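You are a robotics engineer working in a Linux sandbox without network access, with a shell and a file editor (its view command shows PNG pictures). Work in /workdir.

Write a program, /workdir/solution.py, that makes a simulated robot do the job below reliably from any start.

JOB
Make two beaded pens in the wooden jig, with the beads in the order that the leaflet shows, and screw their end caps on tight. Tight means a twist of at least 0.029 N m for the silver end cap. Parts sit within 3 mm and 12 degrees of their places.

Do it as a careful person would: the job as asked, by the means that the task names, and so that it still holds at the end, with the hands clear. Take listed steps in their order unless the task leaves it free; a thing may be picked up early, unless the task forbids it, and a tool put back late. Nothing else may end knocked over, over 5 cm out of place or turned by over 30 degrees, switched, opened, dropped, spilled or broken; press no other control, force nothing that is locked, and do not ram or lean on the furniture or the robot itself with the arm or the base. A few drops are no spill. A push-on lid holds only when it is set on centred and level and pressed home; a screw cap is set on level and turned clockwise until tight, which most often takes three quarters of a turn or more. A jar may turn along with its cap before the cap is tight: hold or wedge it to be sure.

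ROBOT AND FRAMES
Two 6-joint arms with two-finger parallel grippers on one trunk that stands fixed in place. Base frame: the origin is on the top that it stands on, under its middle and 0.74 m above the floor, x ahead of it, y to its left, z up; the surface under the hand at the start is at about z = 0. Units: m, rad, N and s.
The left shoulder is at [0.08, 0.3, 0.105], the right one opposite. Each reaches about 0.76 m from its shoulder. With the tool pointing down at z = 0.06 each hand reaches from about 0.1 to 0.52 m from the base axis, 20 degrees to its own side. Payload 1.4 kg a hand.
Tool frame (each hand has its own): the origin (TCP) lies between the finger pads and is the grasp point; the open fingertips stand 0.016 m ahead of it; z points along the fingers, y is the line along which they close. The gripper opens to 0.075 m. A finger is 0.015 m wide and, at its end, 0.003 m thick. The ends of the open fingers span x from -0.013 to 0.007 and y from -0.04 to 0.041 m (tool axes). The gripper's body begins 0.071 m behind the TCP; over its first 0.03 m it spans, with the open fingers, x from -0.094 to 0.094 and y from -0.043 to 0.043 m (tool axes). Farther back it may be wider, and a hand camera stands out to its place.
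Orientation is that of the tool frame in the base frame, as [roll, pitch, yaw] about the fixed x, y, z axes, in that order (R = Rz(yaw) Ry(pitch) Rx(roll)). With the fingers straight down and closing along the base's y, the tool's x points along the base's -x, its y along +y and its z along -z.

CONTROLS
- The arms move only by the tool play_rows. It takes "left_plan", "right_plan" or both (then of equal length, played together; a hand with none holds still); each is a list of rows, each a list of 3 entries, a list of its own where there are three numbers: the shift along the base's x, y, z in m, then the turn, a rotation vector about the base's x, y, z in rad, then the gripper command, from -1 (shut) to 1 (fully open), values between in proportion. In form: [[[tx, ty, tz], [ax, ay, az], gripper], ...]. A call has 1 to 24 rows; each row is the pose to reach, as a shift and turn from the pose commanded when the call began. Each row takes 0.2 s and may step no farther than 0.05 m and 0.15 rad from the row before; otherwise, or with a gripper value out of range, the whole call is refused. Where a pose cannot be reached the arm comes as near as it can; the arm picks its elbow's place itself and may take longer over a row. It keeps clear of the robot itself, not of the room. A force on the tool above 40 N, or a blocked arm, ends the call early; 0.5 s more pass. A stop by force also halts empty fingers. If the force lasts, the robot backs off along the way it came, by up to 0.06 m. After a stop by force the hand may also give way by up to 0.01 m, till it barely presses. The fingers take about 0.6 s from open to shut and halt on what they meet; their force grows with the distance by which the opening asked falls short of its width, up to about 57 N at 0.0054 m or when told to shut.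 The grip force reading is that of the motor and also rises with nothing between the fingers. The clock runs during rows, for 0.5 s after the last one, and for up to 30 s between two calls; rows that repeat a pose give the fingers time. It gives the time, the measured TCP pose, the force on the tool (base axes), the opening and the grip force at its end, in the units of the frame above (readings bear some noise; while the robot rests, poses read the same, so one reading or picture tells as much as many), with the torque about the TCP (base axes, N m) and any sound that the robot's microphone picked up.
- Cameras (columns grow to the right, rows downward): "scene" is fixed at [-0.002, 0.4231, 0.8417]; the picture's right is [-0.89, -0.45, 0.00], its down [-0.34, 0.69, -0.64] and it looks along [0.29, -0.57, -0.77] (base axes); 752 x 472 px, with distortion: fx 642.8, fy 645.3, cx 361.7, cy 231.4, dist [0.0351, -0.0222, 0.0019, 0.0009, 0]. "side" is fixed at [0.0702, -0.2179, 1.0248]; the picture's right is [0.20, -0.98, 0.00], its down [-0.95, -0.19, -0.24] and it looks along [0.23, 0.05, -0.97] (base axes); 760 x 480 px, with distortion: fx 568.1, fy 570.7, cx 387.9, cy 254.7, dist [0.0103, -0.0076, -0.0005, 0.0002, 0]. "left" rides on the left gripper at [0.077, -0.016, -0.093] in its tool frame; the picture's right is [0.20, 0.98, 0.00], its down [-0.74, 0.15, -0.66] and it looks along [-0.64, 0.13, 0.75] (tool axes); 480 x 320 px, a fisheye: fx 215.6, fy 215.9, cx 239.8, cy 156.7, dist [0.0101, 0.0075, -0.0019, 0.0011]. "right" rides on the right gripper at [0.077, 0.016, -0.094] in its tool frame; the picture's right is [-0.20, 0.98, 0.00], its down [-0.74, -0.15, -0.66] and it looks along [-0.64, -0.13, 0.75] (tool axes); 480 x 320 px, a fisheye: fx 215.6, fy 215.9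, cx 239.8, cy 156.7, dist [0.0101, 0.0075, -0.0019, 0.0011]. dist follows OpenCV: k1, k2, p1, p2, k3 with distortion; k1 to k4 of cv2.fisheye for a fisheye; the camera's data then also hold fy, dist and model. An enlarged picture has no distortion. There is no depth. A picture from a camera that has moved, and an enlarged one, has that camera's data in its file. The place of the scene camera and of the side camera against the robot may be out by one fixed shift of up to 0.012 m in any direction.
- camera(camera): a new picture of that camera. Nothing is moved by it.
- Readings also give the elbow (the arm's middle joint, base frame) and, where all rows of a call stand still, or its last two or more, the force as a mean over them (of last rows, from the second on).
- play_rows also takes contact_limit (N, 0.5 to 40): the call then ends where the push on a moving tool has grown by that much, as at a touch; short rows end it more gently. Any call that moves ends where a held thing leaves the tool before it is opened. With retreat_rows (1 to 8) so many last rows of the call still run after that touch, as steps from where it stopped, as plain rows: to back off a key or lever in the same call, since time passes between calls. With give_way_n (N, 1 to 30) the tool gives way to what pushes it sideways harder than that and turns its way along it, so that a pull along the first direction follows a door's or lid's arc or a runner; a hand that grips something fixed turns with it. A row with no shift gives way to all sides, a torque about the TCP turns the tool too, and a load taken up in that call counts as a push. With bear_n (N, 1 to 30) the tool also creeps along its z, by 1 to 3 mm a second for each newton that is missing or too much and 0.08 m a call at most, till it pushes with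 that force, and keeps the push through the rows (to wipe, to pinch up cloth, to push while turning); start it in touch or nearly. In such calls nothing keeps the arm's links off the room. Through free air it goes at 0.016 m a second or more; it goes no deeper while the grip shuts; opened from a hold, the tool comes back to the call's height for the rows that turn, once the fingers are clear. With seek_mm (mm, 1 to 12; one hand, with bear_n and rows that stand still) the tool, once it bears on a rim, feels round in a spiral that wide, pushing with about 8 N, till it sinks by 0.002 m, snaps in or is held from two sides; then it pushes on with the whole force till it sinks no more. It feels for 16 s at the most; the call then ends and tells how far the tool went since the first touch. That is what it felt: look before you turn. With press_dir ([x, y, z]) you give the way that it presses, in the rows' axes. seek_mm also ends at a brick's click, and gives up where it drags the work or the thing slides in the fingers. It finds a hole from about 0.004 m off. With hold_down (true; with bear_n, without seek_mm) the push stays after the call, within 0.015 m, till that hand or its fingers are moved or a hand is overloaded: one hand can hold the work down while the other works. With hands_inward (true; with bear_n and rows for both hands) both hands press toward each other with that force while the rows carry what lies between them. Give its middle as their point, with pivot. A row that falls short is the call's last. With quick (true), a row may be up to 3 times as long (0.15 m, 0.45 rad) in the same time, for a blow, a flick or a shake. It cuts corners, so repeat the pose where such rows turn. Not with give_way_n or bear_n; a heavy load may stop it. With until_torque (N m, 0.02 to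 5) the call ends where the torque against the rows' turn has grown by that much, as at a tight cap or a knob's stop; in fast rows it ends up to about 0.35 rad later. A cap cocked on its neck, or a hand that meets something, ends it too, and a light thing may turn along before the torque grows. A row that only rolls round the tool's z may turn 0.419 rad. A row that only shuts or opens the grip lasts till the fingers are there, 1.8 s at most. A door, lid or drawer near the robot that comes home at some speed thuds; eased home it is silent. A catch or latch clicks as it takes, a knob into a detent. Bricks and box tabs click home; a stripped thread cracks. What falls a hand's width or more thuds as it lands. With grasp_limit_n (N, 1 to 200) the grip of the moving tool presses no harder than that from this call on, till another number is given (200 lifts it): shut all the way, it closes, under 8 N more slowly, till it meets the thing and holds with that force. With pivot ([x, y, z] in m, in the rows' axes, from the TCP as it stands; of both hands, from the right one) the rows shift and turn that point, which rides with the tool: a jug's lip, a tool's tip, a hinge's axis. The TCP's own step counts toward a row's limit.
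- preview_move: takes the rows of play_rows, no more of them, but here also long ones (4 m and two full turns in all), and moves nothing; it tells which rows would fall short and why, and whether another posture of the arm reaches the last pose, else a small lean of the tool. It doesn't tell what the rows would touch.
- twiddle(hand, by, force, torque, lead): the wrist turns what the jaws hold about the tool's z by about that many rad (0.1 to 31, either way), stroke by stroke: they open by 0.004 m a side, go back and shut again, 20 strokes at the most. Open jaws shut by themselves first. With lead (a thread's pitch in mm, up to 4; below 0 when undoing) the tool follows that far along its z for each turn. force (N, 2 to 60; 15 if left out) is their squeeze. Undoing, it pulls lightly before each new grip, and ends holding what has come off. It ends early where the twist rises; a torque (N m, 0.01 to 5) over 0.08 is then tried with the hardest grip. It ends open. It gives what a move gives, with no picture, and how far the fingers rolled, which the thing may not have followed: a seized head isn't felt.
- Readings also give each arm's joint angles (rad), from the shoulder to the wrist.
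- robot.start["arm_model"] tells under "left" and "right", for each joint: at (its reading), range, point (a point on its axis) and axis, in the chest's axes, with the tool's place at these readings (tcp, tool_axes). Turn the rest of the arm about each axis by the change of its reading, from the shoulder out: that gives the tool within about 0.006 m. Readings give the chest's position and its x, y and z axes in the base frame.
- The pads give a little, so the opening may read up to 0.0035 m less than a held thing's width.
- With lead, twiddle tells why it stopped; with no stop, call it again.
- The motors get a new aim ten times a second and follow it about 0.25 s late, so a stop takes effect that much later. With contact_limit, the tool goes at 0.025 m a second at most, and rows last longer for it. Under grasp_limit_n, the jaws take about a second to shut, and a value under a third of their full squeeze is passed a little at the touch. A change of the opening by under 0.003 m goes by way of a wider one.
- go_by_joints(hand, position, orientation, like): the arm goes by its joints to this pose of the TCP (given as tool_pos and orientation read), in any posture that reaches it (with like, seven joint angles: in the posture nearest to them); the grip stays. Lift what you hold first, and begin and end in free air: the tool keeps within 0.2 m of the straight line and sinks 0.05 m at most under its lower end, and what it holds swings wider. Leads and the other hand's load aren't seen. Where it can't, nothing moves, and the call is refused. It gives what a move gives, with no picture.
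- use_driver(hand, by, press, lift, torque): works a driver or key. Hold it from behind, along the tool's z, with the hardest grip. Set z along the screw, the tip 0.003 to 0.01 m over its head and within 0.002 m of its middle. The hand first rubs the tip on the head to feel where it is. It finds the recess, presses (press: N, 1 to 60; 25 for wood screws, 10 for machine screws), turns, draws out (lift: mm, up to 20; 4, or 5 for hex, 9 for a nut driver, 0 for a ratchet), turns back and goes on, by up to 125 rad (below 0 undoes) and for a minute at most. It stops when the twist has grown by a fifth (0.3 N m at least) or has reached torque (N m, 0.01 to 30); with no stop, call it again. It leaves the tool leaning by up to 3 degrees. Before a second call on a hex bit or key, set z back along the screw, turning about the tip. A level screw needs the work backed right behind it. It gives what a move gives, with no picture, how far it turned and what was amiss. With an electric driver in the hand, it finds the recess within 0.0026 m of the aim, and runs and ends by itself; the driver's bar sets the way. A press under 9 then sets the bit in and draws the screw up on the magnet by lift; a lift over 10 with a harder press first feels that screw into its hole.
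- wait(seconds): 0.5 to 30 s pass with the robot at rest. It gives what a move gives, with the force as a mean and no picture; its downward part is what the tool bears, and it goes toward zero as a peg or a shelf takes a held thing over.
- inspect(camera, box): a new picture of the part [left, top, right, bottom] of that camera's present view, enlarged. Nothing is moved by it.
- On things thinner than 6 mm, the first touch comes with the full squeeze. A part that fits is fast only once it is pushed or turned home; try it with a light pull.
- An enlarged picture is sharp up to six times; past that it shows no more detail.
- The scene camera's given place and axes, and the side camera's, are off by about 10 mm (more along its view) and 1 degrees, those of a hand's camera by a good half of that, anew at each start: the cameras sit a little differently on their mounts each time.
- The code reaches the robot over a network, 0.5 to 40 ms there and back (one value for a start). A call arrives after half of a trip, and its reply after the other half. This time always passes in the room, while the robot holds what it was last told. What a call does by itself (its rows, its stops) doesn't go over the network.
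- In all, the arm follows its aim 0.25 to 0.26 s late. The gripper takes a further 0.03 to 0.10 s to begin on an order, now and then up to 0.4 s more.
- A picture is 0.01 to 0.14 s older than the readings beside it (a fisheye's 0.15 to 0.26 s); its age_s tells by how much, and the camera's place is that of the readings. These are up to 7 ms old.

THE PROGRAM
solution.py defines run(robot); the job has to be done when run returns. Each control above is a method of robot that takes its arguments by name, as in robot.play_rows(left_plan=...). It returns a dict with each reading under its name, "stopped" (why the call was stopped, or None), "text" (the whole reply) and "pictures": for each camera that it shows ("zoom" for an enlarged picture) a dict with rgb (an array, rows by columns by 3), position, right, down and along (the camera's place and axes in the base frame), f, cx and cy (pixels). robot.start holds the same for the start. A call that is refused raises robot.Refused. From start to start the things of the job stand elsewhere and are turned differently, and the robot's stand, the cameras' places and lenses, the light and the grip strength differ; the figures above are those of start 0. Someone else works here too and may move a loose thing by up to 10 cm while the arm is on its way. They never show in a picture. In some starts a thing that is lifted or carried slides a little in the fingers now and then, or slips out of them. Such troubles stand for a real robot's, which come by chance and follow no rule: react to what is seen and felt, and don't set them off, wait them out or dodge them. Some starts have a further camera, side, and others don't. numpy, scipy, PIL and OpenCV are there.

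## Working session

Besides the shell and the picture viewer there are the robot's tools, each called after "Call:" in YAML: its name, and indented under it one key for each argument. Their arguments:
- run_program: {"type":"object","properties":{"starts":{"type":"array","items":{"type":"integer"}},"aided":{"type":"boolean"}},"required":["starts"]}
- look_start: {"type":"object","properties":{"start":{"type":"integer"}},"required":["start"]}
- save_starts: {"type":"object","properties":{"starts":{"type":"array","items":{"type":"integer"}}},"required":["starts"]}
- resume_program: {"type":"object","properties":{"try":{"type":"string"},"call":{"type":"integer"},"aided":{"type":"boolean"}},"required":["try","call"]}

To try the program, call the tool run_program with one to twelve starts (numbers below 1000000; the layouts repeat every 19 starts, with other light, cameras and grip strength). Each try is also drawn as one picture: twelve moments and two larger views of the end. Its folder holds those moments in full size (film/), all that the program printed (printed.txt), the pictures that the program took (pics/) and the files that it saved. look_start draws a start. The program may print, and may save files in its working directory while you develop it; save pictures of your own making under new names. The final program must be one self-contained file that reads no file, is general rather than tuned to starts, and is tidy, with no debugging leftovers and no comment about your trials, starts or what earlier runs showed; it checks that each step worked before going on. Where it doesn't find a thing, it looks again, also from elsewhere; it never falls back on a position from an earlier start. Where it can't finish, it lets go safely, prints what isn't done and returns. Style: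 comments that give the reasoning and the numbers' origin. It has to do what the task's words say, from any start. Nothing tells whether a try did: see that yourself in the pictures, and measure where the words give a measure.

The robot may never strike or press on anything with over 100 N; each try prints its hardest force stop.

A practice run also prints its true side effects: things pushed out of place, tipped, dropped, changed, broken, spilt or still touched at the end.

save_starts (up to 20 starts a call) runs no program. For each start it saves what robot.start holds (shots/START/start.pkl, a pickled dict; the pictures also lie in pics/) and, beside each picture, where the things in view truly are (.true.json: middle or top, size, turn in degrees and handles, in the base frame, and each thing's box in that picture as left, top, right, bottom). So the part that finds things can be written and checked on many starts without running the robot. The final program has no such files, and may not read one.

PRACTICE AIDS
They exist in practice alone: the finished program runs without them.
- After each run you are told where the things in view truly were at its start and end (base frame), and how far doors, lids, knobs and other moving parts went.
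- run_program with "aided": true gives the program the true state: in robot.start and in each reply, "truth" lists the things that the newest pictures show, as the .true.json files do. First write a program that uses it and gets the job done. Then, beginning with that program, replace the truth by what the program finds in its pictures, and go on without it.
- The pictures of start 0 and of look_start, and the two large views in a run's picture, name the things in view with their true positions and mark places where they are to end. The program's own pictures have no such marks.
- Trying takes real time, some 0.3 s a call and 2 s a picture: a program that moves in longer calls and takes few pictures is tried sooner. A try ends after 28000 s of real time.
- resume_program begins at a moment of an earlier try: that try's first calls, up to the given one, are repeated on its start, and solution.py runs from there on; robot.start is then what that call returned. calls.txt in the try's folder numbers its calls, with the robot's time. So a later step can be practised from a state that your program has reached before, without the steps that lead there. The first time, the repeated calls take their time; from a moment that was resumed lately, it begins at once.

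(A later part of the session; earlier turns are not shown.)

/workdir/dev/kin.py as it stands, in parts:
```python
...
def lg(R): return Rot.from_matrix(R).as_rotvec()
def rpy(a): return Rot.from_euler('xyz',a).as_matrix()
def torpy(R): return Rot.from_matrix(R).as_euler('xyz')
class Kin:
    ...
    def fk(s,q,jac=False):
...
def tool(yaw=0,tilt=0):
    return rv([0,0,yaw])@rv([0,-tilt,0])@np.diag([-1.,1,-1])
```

```bash
cd /workdir; python3 - <<'E'
import sys,pickle; sys.path.insert(0,'/workdir/dev')
from kin import *
np.set_printoptions(precision=1,suppress=True,linewidth=150)
s,log=pickle.load(open('runs/004_start0/log.pkl','rb'))
k=Kin(s,'right')
for n,q,r in log:
    qm=np.array(r['right_joint angles'])[J]
    if n=='go': q0=q
    p,R=k.fk(qm)
    print(n,r['time'],round((q-q0)[0]*1000),(qm-q0)*1000,(qm-q)*1000,(r['right_tool_pos']-p)*1000,r['right_contact_force'])
E
```

```text
go 1.1 0 [-2.1  8.5 -6.  -2.3 -3.7 -4.1] [-2.1  8.5 -6.  -2.3 -3.7 -4.1] [-0.2 -0.1  0.2] [2.6, 0.9, 0.3]
wait 2.6 0 [-2.1  8.5 -6.  -0.3 -4.7 -4.1] [-2.1  8.5 -6.  -0.3 -4.7 -4.1] [0. 0. 0.] [1.1, -0.2, 0.3]
wait 6.1 0 [-2.1  8.5 -6.  -0.3 -4.7 -4.1] [-2.1  8.5 -6.  -0.3 -4.7 -4.1] [-0.1  0.   0. ] [1.1, 0.9, 0.3]
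row 7.0 10 [ 2.9  8.5  7.   4.7  3.3 -1.1] [ -7.1  -1.5  -3.   -5.3  -6.7 -11.1] [0.1 0.  0.3] [0.7, 0.1, -0.3]
row 7.9 20 [12.9 12.5 21.  10.7 16.3 11.9] [-7.1 -7.5  1.  -9.3 -3.7 -8.1] [-0.2  0.6  0.4] [-0.3, -0.9, 1.0]
row 8.8 30 [23.9 26.5 26.  27.7 22.3 21.9] [-6.1 -3.5 -4.  -2.3 -7.7 -8.1] [0.3 0.3 0.3] [-0.4, 0.1, 0.8]
row 9.7 40 [33.9 31.5 43.  31.7 33.3 33.9] [-6.1 -8.5  3.  -8.3 -6.7 -6.1] [ 0.1  0.1 -0. ] [0.6, -0.3, 1.4]
row 10.6 50 [46.9 42.5 47.  45.7 47.3 47.9] [-3.1 -7.5 -3.  -4.3 -2.7 -2.1] [ 0.1 -0.1  0.2] [0.6, 1.1, 0.5]
row 11.5 52 [49.9 42.5 56.  45.7 47.3 49.9] [-2.1 -9.5  4.  -6.3 -4.7 -2.1] [ 0.4 -0.1  0.3] [-0.3, -0.5, 0.7]
row 12.4 54 [49.9 45.5 56.  46.7 49.3 51.9] [-4.1 -8.5  2.  -7.3 -4.7 -2.1] [ 0.1 -0.1  0.5] [-0.1, -0.9, 0.8]
row 13.4 56 [53.9 45.5 59.  46.7 50.3 56.9] [ -2.1 -10.5   3.   -9.3  -5.7   0.9] [-0.2 -0.2  0.2] [0.5, -0.5, 0.5]
row 14.3 50 [51.9 45.5 59.  46.7 49.3 54.9] [ 1.9 -4.5  9.  -3.3 -0.7  4.9] [ 0.2  0.2 -0. ] [-0.6, -0.3, -1.2]
row 15.2 40 [42.9 45.5 52.  38.7 45.3 38.9] [ 2.9  5.5 12.  -1.3  5.3 -1.1] [-0.3  0.2 -0.2] [-0.2, 0.3, -1.5]
row 16.1 30 [32.9 38.5 40.  31.7 38.3 31.9] [ 2.9  8.5 10.   1.7  8.3  1.9] [-0.3 -0.  -0.1] [0.3, 0.4, -0.4]
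row 17.0 20 [23.9 29.5 31.  20.7 28.3 21.9] [ 3.9  9.5 11.   0.7  8.3  1.9] [0.2 0.2 0.1] [0.2, -0.5, -1.2]
row 17.9 10 [12.9 21.5 19.  15.7 17.3  9.9] [ 2.9 11.5  9.   5.7  7.3 -0.1] [0.1 0.2 0.3] [0.1, 0.3, -0.5]
row 18.8 0 [ 2.9 12.5  7.   6.7  9.3  0.9] [ 2.9 12.5  7.   6.7  9.3  0.9] [-0.1  0.2  0.2] [0.5, 0.5, -1.8]
row 19.7 -20 [-18.1  -8.5 -16.  -14.3 -15.7 -20.1] [ 1.9 11.5  4.   5.7  4.3 -0.1] [0.  0.1 0. ] [0.1, 0.8, -1.6]
row 20.6 -40 [-39.1 -29.5 -32.  -38.3 -34.7 -37.1] [ 0.9 10.5  8.   1.7  5.3  2.9] [-0.5  0.1 -0. ] [-1.0, 0.0, -1.6]
row 21.6 -42 [-39.1 -32.5 -37.  -38.3 -36.7 -37.1] [2.9 9.5 5.  3.7 5.3 4.9] [-0.1 -0.2 -0.1] [-0.1, -0.2, -0.9]
row 22.5 -44 [-39.1 -36.5 -35.  -40.3 -36.7 -37.1] [4.9 7.5 9.  3.7 7.3 6.9] [ 0.1 -0.   0.6] [0.8, 0.3, -0.2]
row 23.4 -30 [-34.1 -36.5 -28.  -35.3 -32.7 -34.1] [-4.1 -6.5  2.  -5.3 -2.7 -4.1] [0.1 0.2 0.4] [0.0, -0.2, -0.2]
row 24.3 -20 [-23.1 -31.5 -18.  -31.3 -25.7 -25.1] [ -3.1 -11.5   2.  -11.3  -5.7  -5.1] [-0.  -0.3 -0. ] [0.3, -0.7, 0.8]
row 25.2 -10 [-13.1 -22.5  -7.  -17.3 -13.7 -16.1] [ -3.1 -12.5   3.   -7.3  -3.7  -6.1] [0.4 0.  0.4] [1.0, -0.2, 1.0]
row 26.1 0 [ -2.1 -13.5   5.  -10.3  -4.7  -8.1] [ -2.1 -13.5   5.  -10.3  -4.7  -8.1] [-0.1  0.1  0.2] [0.6, -0.1, 0.8]
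row 27.0 10 [ 7.9 -1.5 10.   3.7  5.3  7.9] [ -2.1 -11.5   0.   -6.3  -4.7  -2.1] [ 0.1  0.4 -0.2] [-0.4, 0.0, 1.3]
row 27.9 20 [16.9  8.5 22.  13.7 14.3 14.9] [ -3.1 -11.5   2.   -6.3  -5.7  -5.1] [-0.2 -0.2 -0. ] [0.5, 0.3, 1.6]
wait 30.4 20 [16.9  8.5 22.  13.7 14.3 14.9] [ -3.1 -11.5   2.   -6.3  -5.7  -5.1] [-0.3 -0.2 -0.1] [0.9, 0.0, 0.4]
go 31.3 0 [-4.3  1.5  1.4 -4.2 -9.3  6.6] [-4.3  1.5  1.4 -4.2 -9.3  6.6] [-0.  -0.1  0.4] [0.1, 0.0, -0.9]
wait 32.8 0 [-3.3 -0.5  1.4 -4.2 -8.3  2.6] [-3.3 -0.5  1.4 -4.2 -8.3  2.6] [ 0.   0.3 -0.2] [0.2, 0.1, 0.1]
wait 36.3 0 [-3.3 -0.5  1.4 -4.2 -8.3  2.6] [-3.3 -0.5  1.4 -4.2 -8.3  2.6] [ 0.   0.3 -0.2] [1.0, 0.8, 0.0]
row 37.2 10 [7.7 5.5 3.4 0.8 5.7 4.6] [-2.3 -4.5 -6.6 -9.2 -4.3 -5.4] [-0.  -0.1  0.6] [0.2, -0.8, 0.6]
row 38.1 20 [10.7 15.5 19.4  7.8 10.7 11.6] [ -9.3  -4.5  -0.6 -12.2  -9.3  -8.4] [-0.2  0.3  0.3] [-0.4, -1.3, -0.1]
row 39.0 30 [26.7 25.5 22.4 23.8 26.7 27.6] [-3.3 -4.5 -7.6 -6.2 -3.3 -2.4] [-0.3  0.1 -0.4] [1.2, 0.0, 0.8]
row 40.0 40 [35.7 31.5 36.4 33.8 37.7 34.6] [-4.3 -8.5 -3.6 -6.2 -2.3 -5.4] [ 0.1 -0.1 -0.2] [-0.3, 0.2, -0.6]
row 40.9 50 [40.7 43.5 45.4 44.8 42.7 35.6] [ -9.3  -6.5  -4.6  -5.2  -7.3 -14.4] [0.  0.3 0.5] [0.8, -0.5, 0.6]
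row 41.8 52 [43.7 43.5 48.4 44.8 47.7 42.6] [-8.3 -8.5 -3.6 -7.2 -4.3 -9.4] [0.  0.1 0.4] [0.9, -0.3, 0.7]
row 42.7 54 [47.7 52.5 50.4 54.8 49.7 46.6] [-6.3 -1.5 -3.6  0.8 -4.3 -7.4] [-0.2  0.2 -0. ] [-0.2, -0.6, 0.1]
row 43.6 56 [47.7 52.5 55.4 53.8 49.7 46.6] [-8.3 -3.5 -0.6 -2.2 -6.3 -9.4] [-0.3 -0.1 -0.2] [0.3, -0.2, 0.5]
row 44.5 50 [47.7 52.5 55.4 53.8 47.7 46.6] [-2.3  2.5  5.4  3.8 -2.3 -3.4] [-0.  -0.3 -0.1] [-0.1, -0.7, -1.2]
row 45.4 40 [43.7 48.5 48.4 42.8 44.7 44.6] [3.7 8.5 8.4 2.8 4.7 4.6] [ 0.1 -0.1 -0.2] [0.1, 0.0, -1.2]
row 46.3 30 [33.7 38.5 41.4 33.8 33.7 35.6] [ 3.7  8.5 11.4  3.8  3.7  5.6] [ 0.  -0.1  0.3] [-0.7, 1.2, -0.8]
row 47.2 20 [28.7 20.5 31.4 19.8 28.7 25.6] [ 8.7  0.5 11.4 -0.2  8.7  5.6] [ 0.3 -0.5 -0.1] [0.2, -0.1, -0.7]
row 48.1 10 [14.7 12.5 22.4 14.8 12.7 14.6] [ 4.7  2.5 12.4  4.8  2.7  4.6] [-0.   0.2  0.7] [-0.6, 0.5, 0.0]
row 49.0 0 [12.7  1.5 15.4  9.8 10.7 11.6] [12.7  1.5 15.4  9.8 10.7 11.6] [ 0.  -0.  -0.1] [-1.1, -0.8, -1.9]
row 50.0 -20 [ -8.3 -21.5  -0.6 -14.2  -8.3 -11.4] [11.7 -1.5 19.4  5.8 11.7  8.6] [-0.1  0.2 -0.3] [-1.5, -0.4, -0.7]
row 50.9 -40 [-29.3 -45.5 -21.6 -41.2 -32.3 -32.4] [10.7 -5.5 18.4 -1.2  7.7  7.6] [-0.4 -0.  -0.7] [-0.7, -1.5, -2.2]
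row 51.8 -42 [-31.3 -45.5 -31.6 -41.2 -32.3 -34.4] [10.7 -3.5 10.4  0.8  9.7  7.6] [-0.4  0.1 -0.3] [0.0, 0.3, -0.2]
row 52.7 -44 [-34.3 -45.5 -31.6 -42.2 -34.3 -35.4] [ 9.7 -1.5 12.4  1.8  9.7  8.6] [ 0.1 -0.3  0.3] [0.1, 1.0, 0.0]
row 53.6 -30 [-27.3 -40.5 -31.6 -34.2 -30.3 -28.4] [  2.7 -10.5  -1.6  -4.2  -0.3   1.6] [ 0.2 -0.2 -0.4] [-0.6, -2.0, -1.6]
row 54.5 -20 [-22.3 -29.5 -24.6 -27.2 -22.3 -21.4] [-2.3 -9.5 -4.6 -7.2 -2.3 -1.4] [ 0.1 -0.1  0. ] [1.1, -0.6, 0.4]
row 55.4 -10 [-10.3 -17.5 -15.6 -16.2  -9.3  -9.4] [-0.3 -7.5 -5.6 -6.2  0.7  0.6] [-0.2  0.2  0.3] [1.6, 1.0, 1.8]
row 56.3 0 [-6.3 -5.5 -5.6 -4.2 -9.3 -9.4] [-6.3 -5.5 -5.6 -4.2 -9.3 -9.4] [-0.2 -0.2  0.5] [0.1, -0.1, 0.3]
row 57.2 10 [8.7 1.5 8.4 4.8 5.7 9.6] [-1.3 -8.5 -1.6 -5.2 -4.3 -0.4] [0.3 0.2 0.6] [0.9, -0.1, 1.1]
row 58.1 20 [19.7 13.5 17.4 13.8 17.7 20.6] [-0.3 -6.5 -2.6 -6.2 -2.3  0.6] [0.4 0.1 0.2] [0.0, -0.1, 0.8]
wait 60.7 20 [19.7 13.5 17.4 13.8 17.7 20.6] [-0.3 -6.5 -2.6 -6.2 -2.3  0.6] [ 0.3  0.1 -0. ] [-0.7, -0.7, 0.6]
```

```bash
cd /workdir; cat > dev/ex.py <<'E'
import sys,pickle
from kin import *
import cv2
class Arm:
    def __init__(s,robot,side):
        s.robot=robot;s.side=side;s.k=Kin(robot.start,side);s.g=1;s.r=robot.start
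    def note(s,r):
        s.r=r; s.pm=np.array(r[s.side+'_tool_pos']); s.Rm=rpy(r[s.side+'_orientation']); s.qm=np.array(r[s.side+'_joint angles'])[J]
        if r['stopped']: print('STOP',r['stopped'])
        return r
    def go(s,p,R):
        s.p=np.array(p,float);s.R=R
        return s.note(s.robot.go_by_joints(hand=s.side,position=list(p),orientation=list(torpy(R))))
    def move(s,p,R=None,g=None,v=0.03,hold=0,**kw):
        p=np.array(p,float);R=s.R if R is None else R; s.g=s.g if g is None else g
        w=lg(R@s.R.T); n=int(max(1,np.ceil(np.linalg.norm(p-s.p)/v),np.ceil(np.linalg.norm(w)/0.12)))
        rows=[[list((p-s.p)*i/n),list(w*i/n),s.g] for i in range(1,n+1)]; rows+=rows[-1:]*hold
        r=s.robot.play_rows(**{s.side+'_plan':rows},**kw); s.p=p;s.R=R
        return s.note(r)
    def grip(s,g,**kw):
        s.g=g
        return s.note(s.robot.play_rows(**{s.side+'_plan':[[[0,0,0],[0,0,0],g]]},**kw))
def proj(c,P):
    d=np.asarray(P,float)-c['position']; x=d@c['right'];y=d@c['down'];z=d@c['along']
    if c.get('model')=='fisheye':
        r=np.hypot(x,y)+1e-12;t=np.arctan2(r,z);k=c['dist'];td=t*(1+k[0]*t**2+k[1]*t**4+k[2]*t**6+k[3]*t**8); x=x/r*td;y=y/r*td
    else:
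        x=x/z;y=y/z
        if 'dist' in c:
            k=c['dist'];r2=x*x+y*y;s=1+k[0]*r2+k[1]*r2*r2+k[4]*r2**3
            x,y=x*s+2*k[2]*x*y+k[3]*(r2+2*x*x),y*s+k[2]*(r2+2*y*y)+2*k[3]*x*y
    return np.stack([c['f']*x+c['cx'],c.get('fy',c['f'])*y+c['cy']],-1)
def zoomat(robot,cam,c,P,half):
    u,v=proj(c,P); return robot.inspect(camera=cam,box=[int(u-half),int(v-half),int(u+half),int(v+half)])['pictures']['zoom']
E
cat > dev/mont.py <<'E'
import sys,cv2,numpy as np,glob
# usage: mont.py run cols height idx...
run=sorted(glob.glob(f'/workdir/runs/{sys.argv[1]}*'))[0]; cols=int(sys.argv[2]); H=int(sys.argv[3])
fs=sorted(glob.glob(run+'/pics/*.png')); fs=[f for f in fs if '/000_' not in f]
fs.sort(key=lambda f:int(f.split('/')[-1].split('_')[0]))
if len(sys.argv)>4:
    sel=[]
    for a in sys.argv[4:]:
        if ':' in a: i,j=a.split(':'); sel+=fs[int(i or 0):int(j) if j else None]
        else: sel+=[f for f in fs if int(f.split('/')[-1].split('_')[0])==int(a)]
    fs=sel
ims=[]
for f in fs:
    im=cv2.imread(f); im=cv2.resize(im,(round(im.shape[1]*H/im.shape[0]),H),interpolation=cv2.INTER_AREA); cv2.putText(im,f.split('/')[-1][:-4],(3,15),0,0.5,(0,255,255),1); ims.append(im)
rows=[np.hstack(ims[i:i+cols]) for i in range(0,len(ims),cols)]; W=max(r.shape[1] for r in rows)
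cv2.imwrite('/workdir/tmp/m.png',np.vstack([np.pad(r,((0,0),(0,W-r.shape[1]),(0,0))) for r in rows]))
E
cat > solution.py <<'E'
import sys,pickle; sys.path.insert(0,'/workdir/dev')
from ex import *
def run(robot):
    log=[]
    L=Arm(robot,'left');R=Arm(robot,'right')
    def shot(c,box=None):
        p=robot.inspect(camera=c,box=box)['pictures']['zoom'] if box else robot.camera(camera=c)['pictures'][c]
        log.append((c,p,L.r if c=='left' else R.r)); return p
    R.go([0.3,-0.2,0.13],tool(0.0,0)); 
    L.go([0.25,0.12,0.16],tool(-1.4,0.8))
    shot('scene')
    c=shot('left'); 
    log.append(('left',zoomat(robot,'left',c,R.pm+[0,0,0.05],90),L.r))
    log.append(('left',zoomat(robot,'left',c,R.pm,40),L.r))
    for g in (1,0,-0.6,-1):
        R.grip(g); shot('right'); shot('right',[160,90,320,250])
    log.append(('left',zoomat(robot,'left',c,R.pm,40),L.r))
    R.go([0.3,-0.2,0.13],tool(1.4,0)); R.grip(0)
    log.append(('left',zoomat(robot,'left',c,R.pm+[0,0,0.05],90),L.r))
    log.append(('left',zoomat(robot,'left',c,R.pm,40),L.r))
    pickle.dump((robot.start,log),open('log.pkl','wb'))
E
```

```text
(no output)
```

Call:
run_program:
  starts: [0]

```text
start 0: the program ran to its end; ended at 8 s after 23 calls; force stops 0; side effects: none; picture: runs/005_start0/film.png
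truly, at the start (base frame, m): pen blank middle [0.417, 0.09, 0.082], turned -85.0 degrees; purple round bead middle [0.346, 0.235, 0.008], turned 160.0 degrees; black daisy bead middle [0.25, -0.042, 0.009], turned -87.0 degrees; yellow drum bead middle [0.248, -0.083, 0.007], turned 98.0 degrees; pink round bead middle [0.093, 0.008, 0.007], turned 30.0 degrees; pen blank middle [0.421, 0.018, 0.082], turned -85.0 degrees; purple round bead middle [0.211, -0.092, 0.008], turned 100.0 degrees; black daisy bead middle [0.376, -0.259, 0.009], turned -11.0 degrees; yellow drum bead middle [0.272, -0.29, 0.017], turned 130.0 degrees; pink round bead middle [0.331, -0.459, 0.007], turned 139.0 degrees; silver end cap middle [0.322, 0.072, 0.017], turned -45.0 degrees; silver end cap middle [0.425, -0.064, 0.007], turned 18.0 degrees; bearing cover middle [0.365, 0.3, 0.005], turned -87.0 degrees; bearing cover middle [0.365, 0.36, 0.005], turned -93.0 degrees; catch tray middle [0.48, 0.325, 0.009], turned -90.0 degrees; crank handle middle [0.237, 0.321, 0.009], turned -90.0 degrees
truly, at the end (base frame, m): pen blank middle [0.417, 0.09, 0.082], turned -85.0 degrees; purple round bead middle [0.346, 0.235, 0.008], turned 160.0 degrees; black daisy bead middle [0.25, -0.042, 0.009], turned -87.0 degrees; yellow drum bead middle [0.248, -0.083, 0.007], turned 98.0 degrees; pink round bead middle [0.093, 0.008, 0.007], turned 30.0 degrees; pen blank middle [0.421, 0.018, 0.082], turned -85.0 degrees; purple round bead middle [0.211, -0.092, 0.008], turned 100.0 degrees; black daisy bead middle [0.376, -0.259, 0.009], turned -11.0 degrees; yellow drum bead middle [0.272, -0.29, 0.017], turned 130.0 degrees; pink round bead middle [0.331, -0.459, 0.007], turned 139.0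 degrees; silver end cap middle [0.322, 0.072, 0.017], turned -45.0 degrees; silver end cap middle [0.425, -0.064, 0.007], turned 18.0 degrees; bead board middle [0.305, 0.11, 0.008], turned -90.0 degrees; bead board middle [0.216, -0.304, 0.008], turned -112.0 degrees; pen blank rack middle [0.418, 0.055, 0.02], turned -85.0 degrees; crank handle middle [0.237, 0.321, 0.009], turned -90.0 degrees
```

```bash
cd /workdir; python3 dev/mont.py 005 4 380
```

```text
(no output)
```

View /workdir/tmp/m.png

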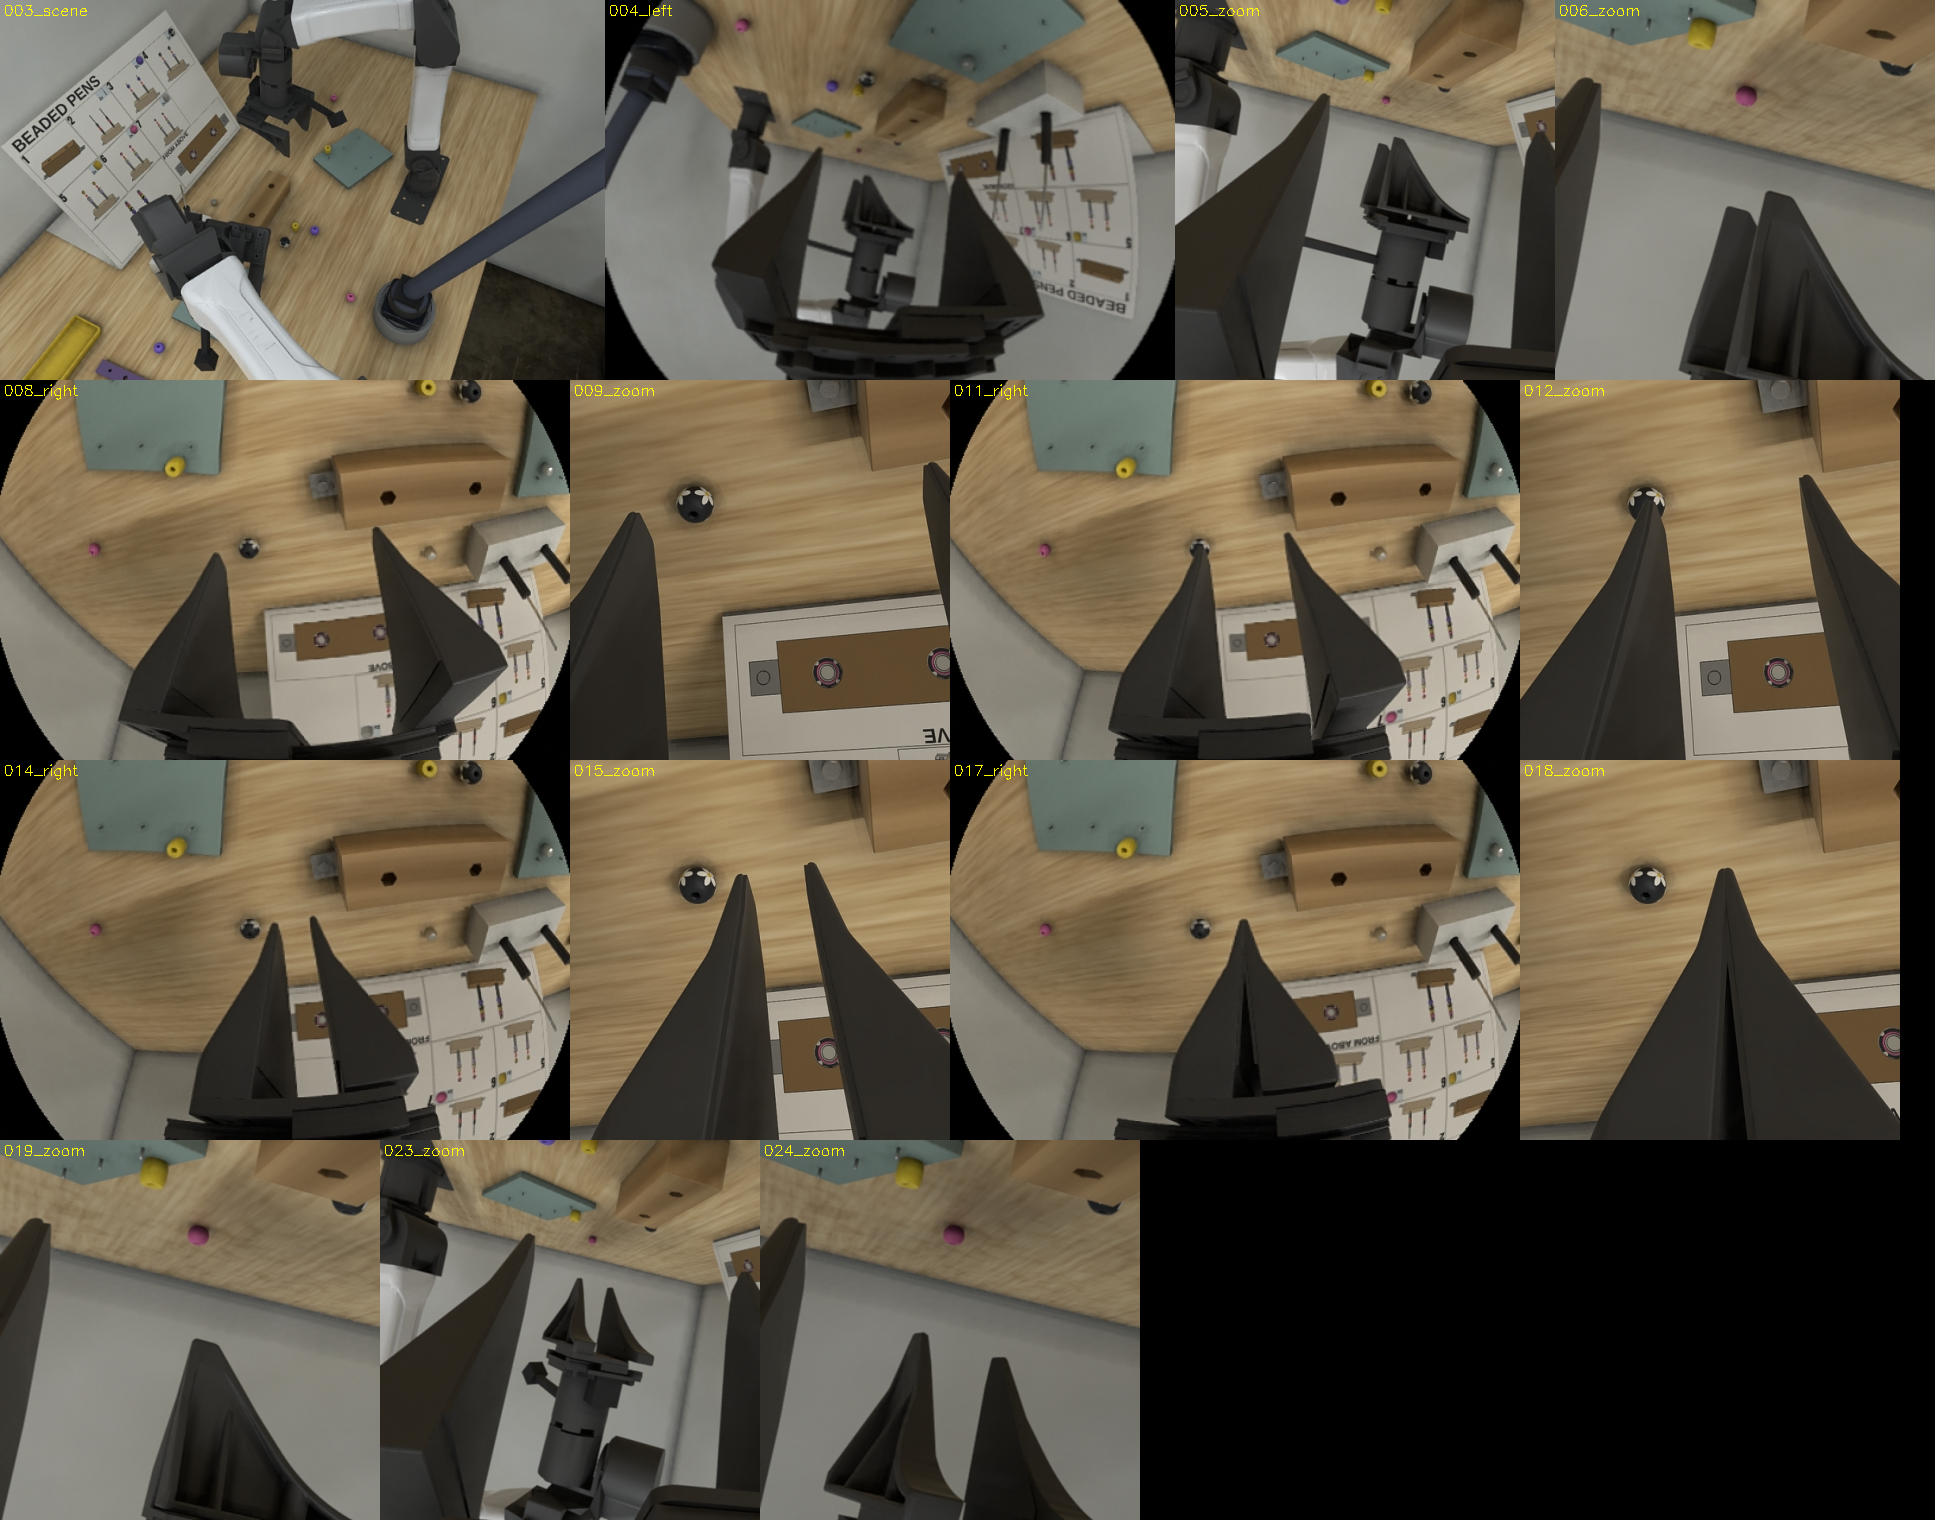

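```bash
cd /workdir; cat > solution.py <<'E'
import sys,pickle; sys.path.insert(0,'/workdir/dev')
from ex import *
def run(robot):
    log=[]
    L=Arm(robot,'left');R=Arm(robot,'right')
    def shot(c,box=None):
        p=robot.inspect(camera=c,box=box)['pictures']['zoom'] if box else robot.camera(camera=c)['pictures'][c]
        log.append((c,p,L.r if c=='left' else R.r)); return p
    for A,s in ((L,1),(R,-1)):
        A.grip(-0.3)
        q=np.array([-0.0,-0.9,1.9,0.9,1.57,0]); A.go(*A.k.fk(q)); print(A.pm)
    shot('scene')
    for y in (0,157,314):
        for x in (0,251,501): shot('scene',[x,y,x+251,y+158])
    rng=np.random.default_rng(1)
    for A,s in ((L,1),(R,-1)):
        n=0
        while n<26:
            p=np.array([rng.uniform(0.2,0.36),s*rng.uniform(-0.03,0.3),rng.uniform(0.1,0.22)])
            if s>0 and p[1]<0.2 and p[0]>0.3: continue
            if s<0 and p[1]>-0.1 and p[0]>0.3: continue
            az=np.arctan2(p[1]-0.3*s,p[0]-0.06)
            Rt=tool(az+rng.uniform(-0.3,0.3),rng.uniform(-0.1,0.5))@rv([0,0,rng.uniform(-1.2,1.2)])
            q=A.k.ik(p,Rt)
            if q is None or (q<A.k.rng[:,0]+0.03).any() or (q>A.k.rng[:,1]-0.03).any(): continue
            try: A.go(p,Rt)
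            except robot.Refused as e: print(e); continue
            A.note(robot.wait(seconds=0.5)); A.r['qc']=q
            shot(A.side); shot(A.side,[160,10,320,170]); n+=1
        A.go(*A.k.fk(np.array([-0.0,-0.9,1.9,0.9,1.57,0])))
    pickle.dump((robot.start,log),open('log.pkl','wb'))
E
```

```text
(no output)
```

Call:
run_program:
  starts: [0,19]

```text
start 0: the program crashed; ended at 1 s after 2 calls; force stops 0; side effects: none; picture: runs/006_start0/film.png
truly, at the start (base frame, m): pen blank middle [0.417, 0.09, 0.082], turned -85.0 degrees; purple round bead middle [0.346, 0.235, 0.008], turned 160.0 degrees; black daisy bead middle [0.25, -0.042, 0.009], turned -87.0 degrees; yellow drum bead middle [0.248, -0.083, 0.007], turned 98.0 degrees; pink round bead middle [0.093, 0.008, 0.007], turned 30.0 degrees; pen blank middle [0.421, 0.018, 0.082], turned -85.0 degrees; purple round bead middle [0.211, -0.092, 0.008], turned 100.0 degrees; black daisy bead middle [0.376, -0.259, 0.009], turned -11.0 degrees; yellow drum bead middle [0.272, -0.29, 0.017], turned 130.0 degrees; pink round bead middle [0.331, -0.459, 0.007], turned 139.0 degrees; silver end cap middle [0.322, 0.072, 0.017], turned -45.0 degrees; silver end cap middle [0.425, -0.064, 0.007], turned 18.0 degrees; bearing cover middle [0.365, 0.3, 0.005], turned -87.0 degrees; bearing cover middle [0.365, 0.36, 0.005], turned -93.0 degrees; catch tray middle [0.48, 0.325, 0.009], turned -90.0 degrees; crank handle middle [0.237, 0.321, 0.009], turned -90.0 degrees
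truly, at the end (base frame, m): pen blank middle [0.417, 0.09, 0.082], turned -85.0 degrees; purple round bead middle [0.346, 0.235, 0.008], turned 160.0 degrees; black daisy bead middle [0.25, -0.042, 0.009], turned -87.0 degrees; yellow drum bead middle [0.248, -0.083, 0.007], turned 98.0 degrees; pink round bead middle [0.093, 0.008, 0.007], turned 30.0 degrees; pen blank middle [0.421, 0.018, 0.082], turned -85.0 degrees; purple round bead middle [0.211, -0.092, 0.008], turned 100.0 degrees; black daisy bead middle [0.376, -0.259, 0.009], turned -11.0 degrees; yellow drum bead middle [0.272, -0.29, 0.017], turned 130.0 degrees; pink round bead middle [0.331, -0.459, 0.007], turned 139.0 degrees; silver end cap middle [0.322, 0.072, 0.017], turned -45.0 degrees; silver end cap middle [0.425, -0.064, 0.007], turned 18.0 degrees; bearing cover middle [0.365, 0.3, 0.005], turned -87.0 degrees; bearing cover middle [0.365, 0.36, 0.005], turned -93.0 degrees; catch tray middle [0.48, 0.325, 0.009], turned -90.0 degrees; crank handle middle [0.237, 0.321, 0.009], turned -90.0 degrees
Traceback (most recent call last):
  File "solution.py", line 11, in run
    q=np.array([-0.0,-0.9,1.9,0.9,1.57,0]); A.go(*A.k.fk(q)); print(A.pm)
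                                            ~~~~^^^^^^^^^^^^
  File "/workdir/dev/ex.py", line 13, in go
    return s.note(s.robot.go_by_joints(hand=s.side,position=list(p),orientation=list(torpy(R))))
                  ~~~~~~~~~~~~~~~~~~~~^^^^^^^^^^^^^^^^^^^^^^^^^^^^^^^^^^^^^^^^^^^^^^^^^^^^^^^^^
Refused: it found no way there; nothing moved

start 19: the program crashed; ended at 1 s after 2 calls; force stops 0; side effects: none; picture: runs/006_start19/film.png
truly, at the start (base frame, m): pen blank middle [0.417, 0.09, 0.082], turned -85.0 degrees; purple round bead middle [0.346, 0.235, 0.008], turned 160.0 degrees; black daisy bead middle [0.25, -0.042, 0.009], turned -87.0 degrees; yellow drum bead middle [0.248, -0.083, 0.007], turned 98.0 degrees; pink round bead middle [0.093, 0.008, 0.007], turned 30.0 degrees; pen blank middle [0.421, 0.018, 0.082], turned -85.0 degrees; purple round bead middle [0.211, -0.092, 0.008], turned 100.0 degrees; black daisy bead middle [0.376, -0.259, 0.009], turned -11.0 degrees; yellow drum bead middle [0.272, -0.29, 0.017], turned 130.0 degrees; pink round bead middle [0.331, -0.459, 0.007], turned 139.0 degrees; silver end cap middle [0.322, 0.072, 0.017], turned -45.0 degrees; silver end cap middle [0.425, -0.064, 0.007], turned 18.0 degrees; bearing cover middle [0.365, 0.3, 0.005], turned -87.0 degrees; bearing cover middle [0.365, 0.36, 0.005], turned -93.0 degrees; catch tray middle [0.48, 0.325, 0.009], turned -90.0 degrees; crank handle middle [0.237, 0.321, 0.009], turned -90.0 degrees
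truly, at the end (base frame, m): pen blank middle [0.417, 0.09, 0.082], turned -85.0 degrees; purple round bead middle [0.346, 0.235, 0.008], turned 160.0 degrees; black daisy bead middle [0.25, -0.042, 0.009], turned -87.0 degrees; yellow drum bead middle [0.248, -0.083, 0.007], turned 98.0 degrees; pink round bead middle [0.093, 0.008, 0.007], turned 30.0 degrees; pen blank middle [0.421, 0.018, 0.082], turned -85.0 degrees; purple round bead middle [0.211, -0.092, 0.008], turned 100.0 degrees; black daisy bead middle [0.376, -0.259, 0.009], turned -11.0 degrees; yellow drum bead middle [0.272, -0.29, 0.017], turned 130.0 degrees; pink round bead middle [0.331, -0.459, 0.007], turned 139.0 degrees; silver end cap middle [0.322, 0.072, 0.017], turned -45.0 degrees; silver end cap middle [0.425, -0.064, 0.007], turned 18.0 degrees; bearing cover middle [0.365, 0.3, 0.005], turned -87.0 degrees; bearing cover middle [0.365, 0.36, 0.005], turned -93.0 degrees; catch tray middle [0.48, 0.325, 0.009], turned -90.0 degrees; crank handle middle [0.237, 0.321, 0.009], turned -90.0 degrees
Traceback (most recent call last):
  File "solution.py", line 11, in run
    q=np.array([-0.0,-0.9,1.9,0.9,1.57,0]); A.go(*A.k.fk(q)); print(A.pm)
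                                            ~~~~^^^^^^^^^^^^
  File "/workdir/dev/ex.py", line 13, in go
    return s.note(s.robot.go_by_joints(hand=s.side,position=list(p),orientation=list(torpy(R))))
                  ~~~~~~~~~~~~~~~~~~~~^^^^^^^^^^^^^^^^^^^^^^^^^^^^^^^^^^^^^^^^^^^^^^^^^^^^^^^^^
Refused: it found no way there; nothing moved
```

```bash
cd /workdir; ls runs; python3 dev/mont.py 006 5 250 0:25
```

```text
002_start0
003_start0
004_start0
005_start0
006_start0
006_start19Traceback (most recent call last):
  File "/workdir/dev/mont.py", line 15, in <module>
    rows=[np.hstack(ims[i:i+cols]) for i in range(0,len(ims),cols)]; W=max(r.shape[1] for r in rows)
                                                                       ~~~^^^^^^^^^^^^^^^^^^^^^^^^^^
ValueError: max() iterable argument is empty
```

View /workdir/tmp/m.png

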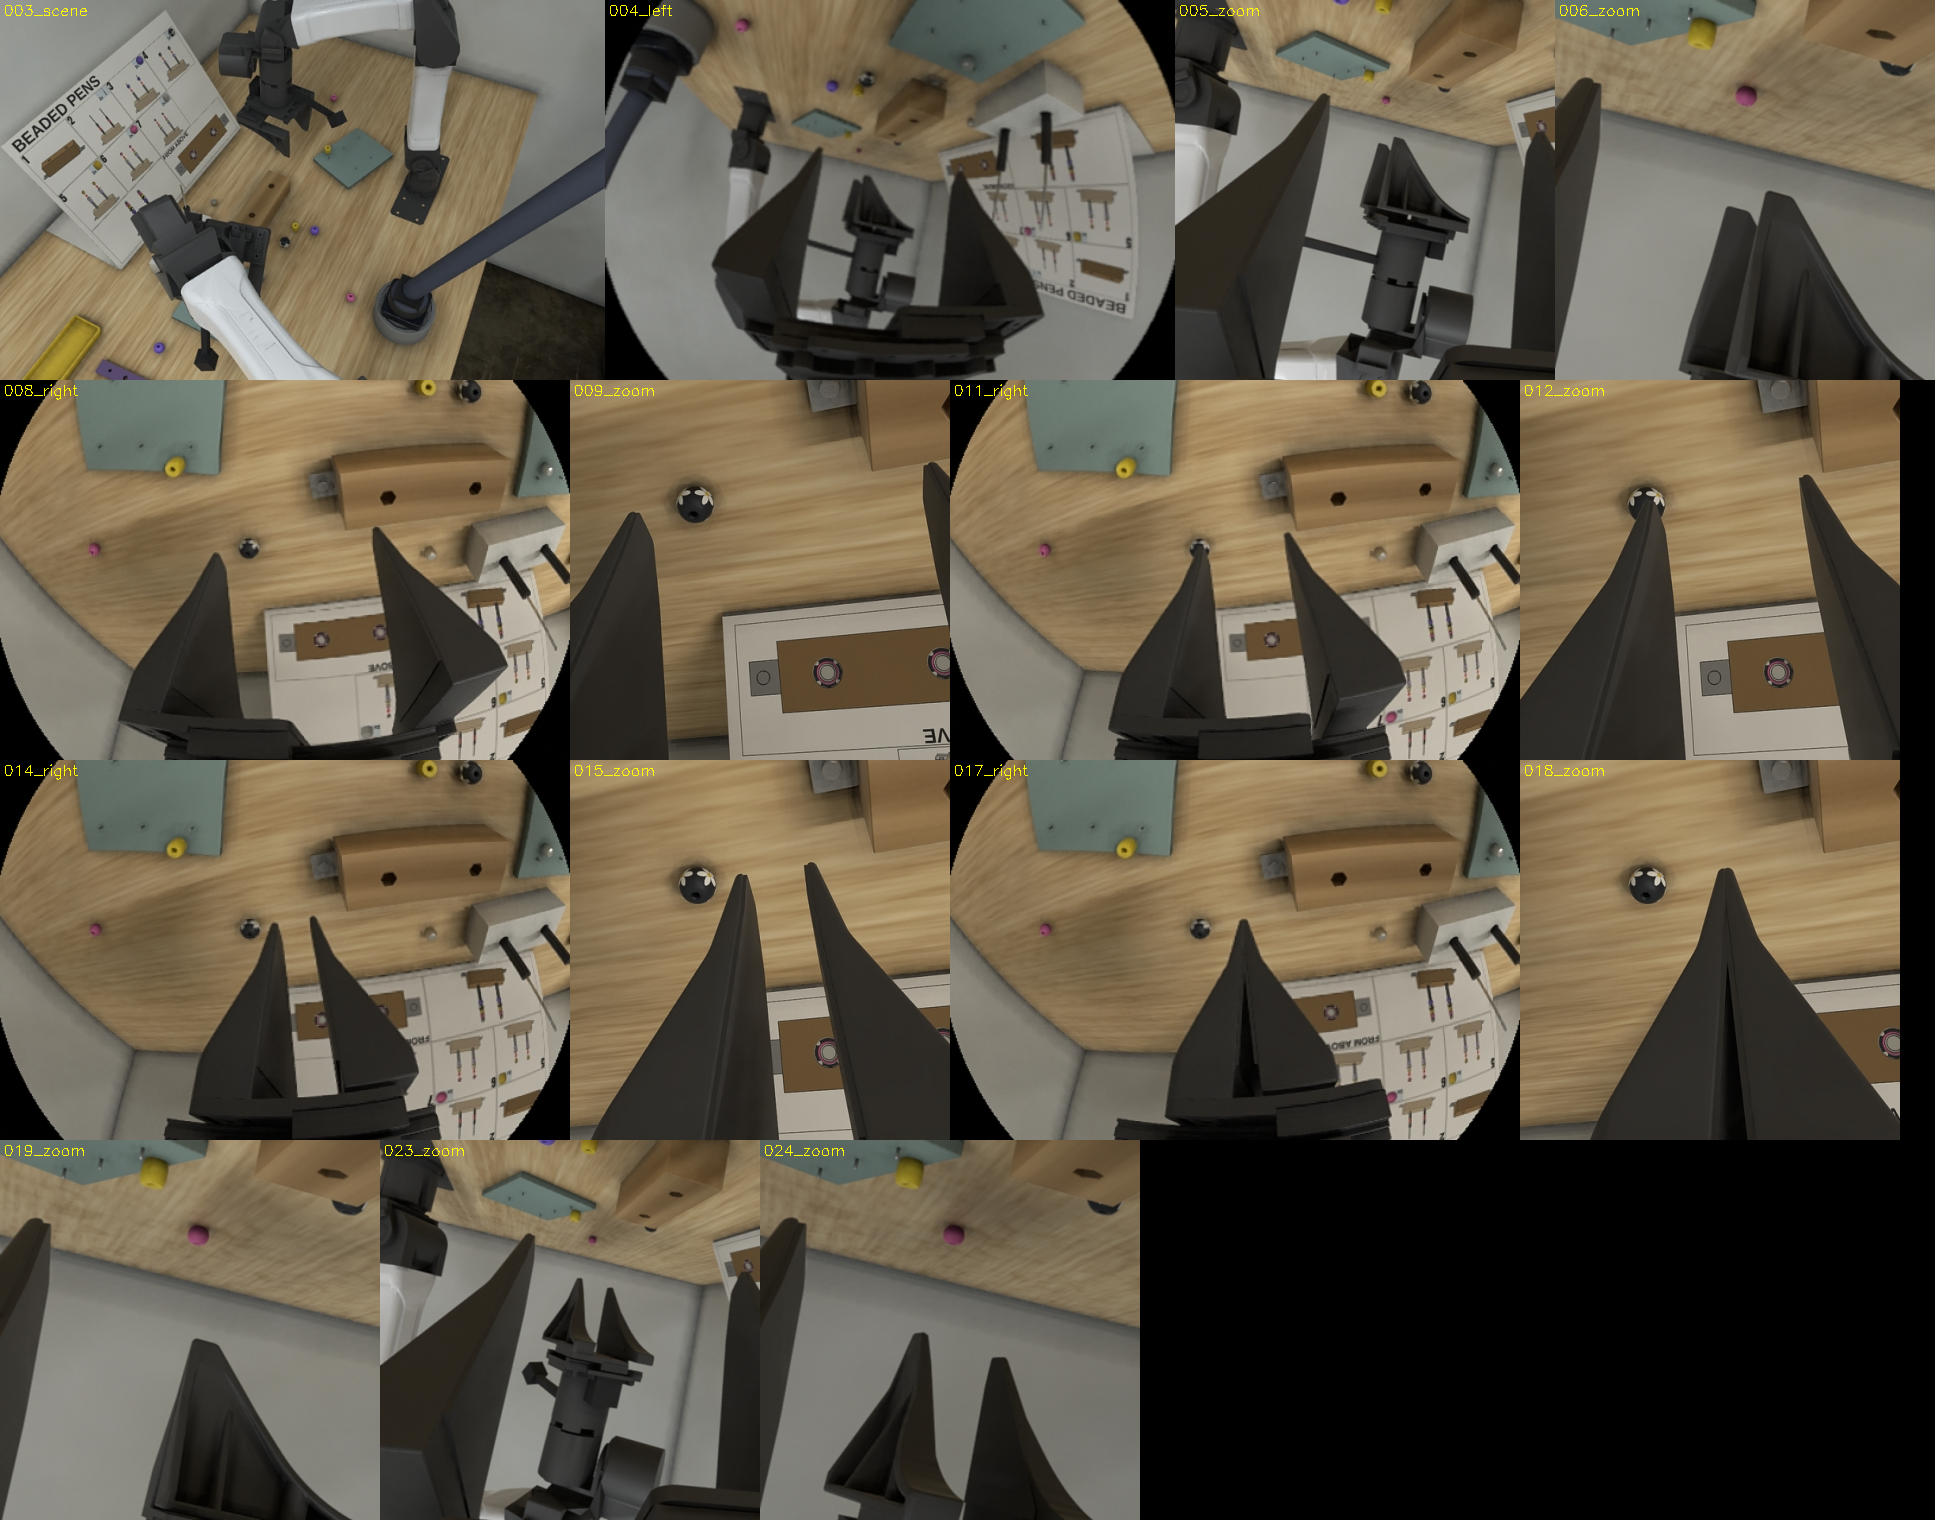

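```bash
cd /workdir; python3 - <<'E'
s=open('dev/ex.py').read()
s=s.replace("    def grip(s,g","""    def sync(s):
        s.note(s.robot.start if s.r is s.robot.start else s.r); s.go(s.pm+[0,0,0.005],s.Rm)
    def jmove(s,q,g=None,hold=0):
        s.g=s.g if g is None else g
        q0=s.k.ik(s.p,s.R,s.qm); n=1
        while True:
            T=[s.k.fk(q0+(q-q0)*i/n) for i in range(n+1)]
            if all(np.linalg.norm(a[0]-b[0])<0.045 and np.linalg.norm(lg(a[1]@b[1].T))<0.14 for a,b in zip(T,T[1:])): break
            n+=1
        T=T[1:]+T[-1:]*hold
        for i in range(0,len(T),18):
            rows=[[list(p-s.p),list(lg(R@s.R.T)),s.g] for p,R in T[i:i+18]]
            s.note(s.robot.play_rows(**{s.side+'_plan':rows})); s.p,s.R=T[i:i+18][-1]
        return s.r
    def grip(s,g""")
open('dev/ex.py','w').write(s)
s=open('solution.py').read()
s=s.replace("A.grip(-0.3)","A.sync(); A.grip(-0.3)").replace("A.go(*A.k.fk(q)); print(A.pm)","A.jmove(q); print(A.pm,A.qm)").replace("A.go(*A.k.fk(np.array([-0.0,-0.9,1.9,0.9,1.57,0])))","A.jmove(np.array([-0.0,-0.9,1.9,0.9,1.57,0]))").replace("try: A.go(p,Rt)","try: A.jmove(q,hold=1)").replace("A.note(robot.wait(seconds=0.5)); ","")
open('solution.py','w').write(s)
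E
```

```text
(no output)
```

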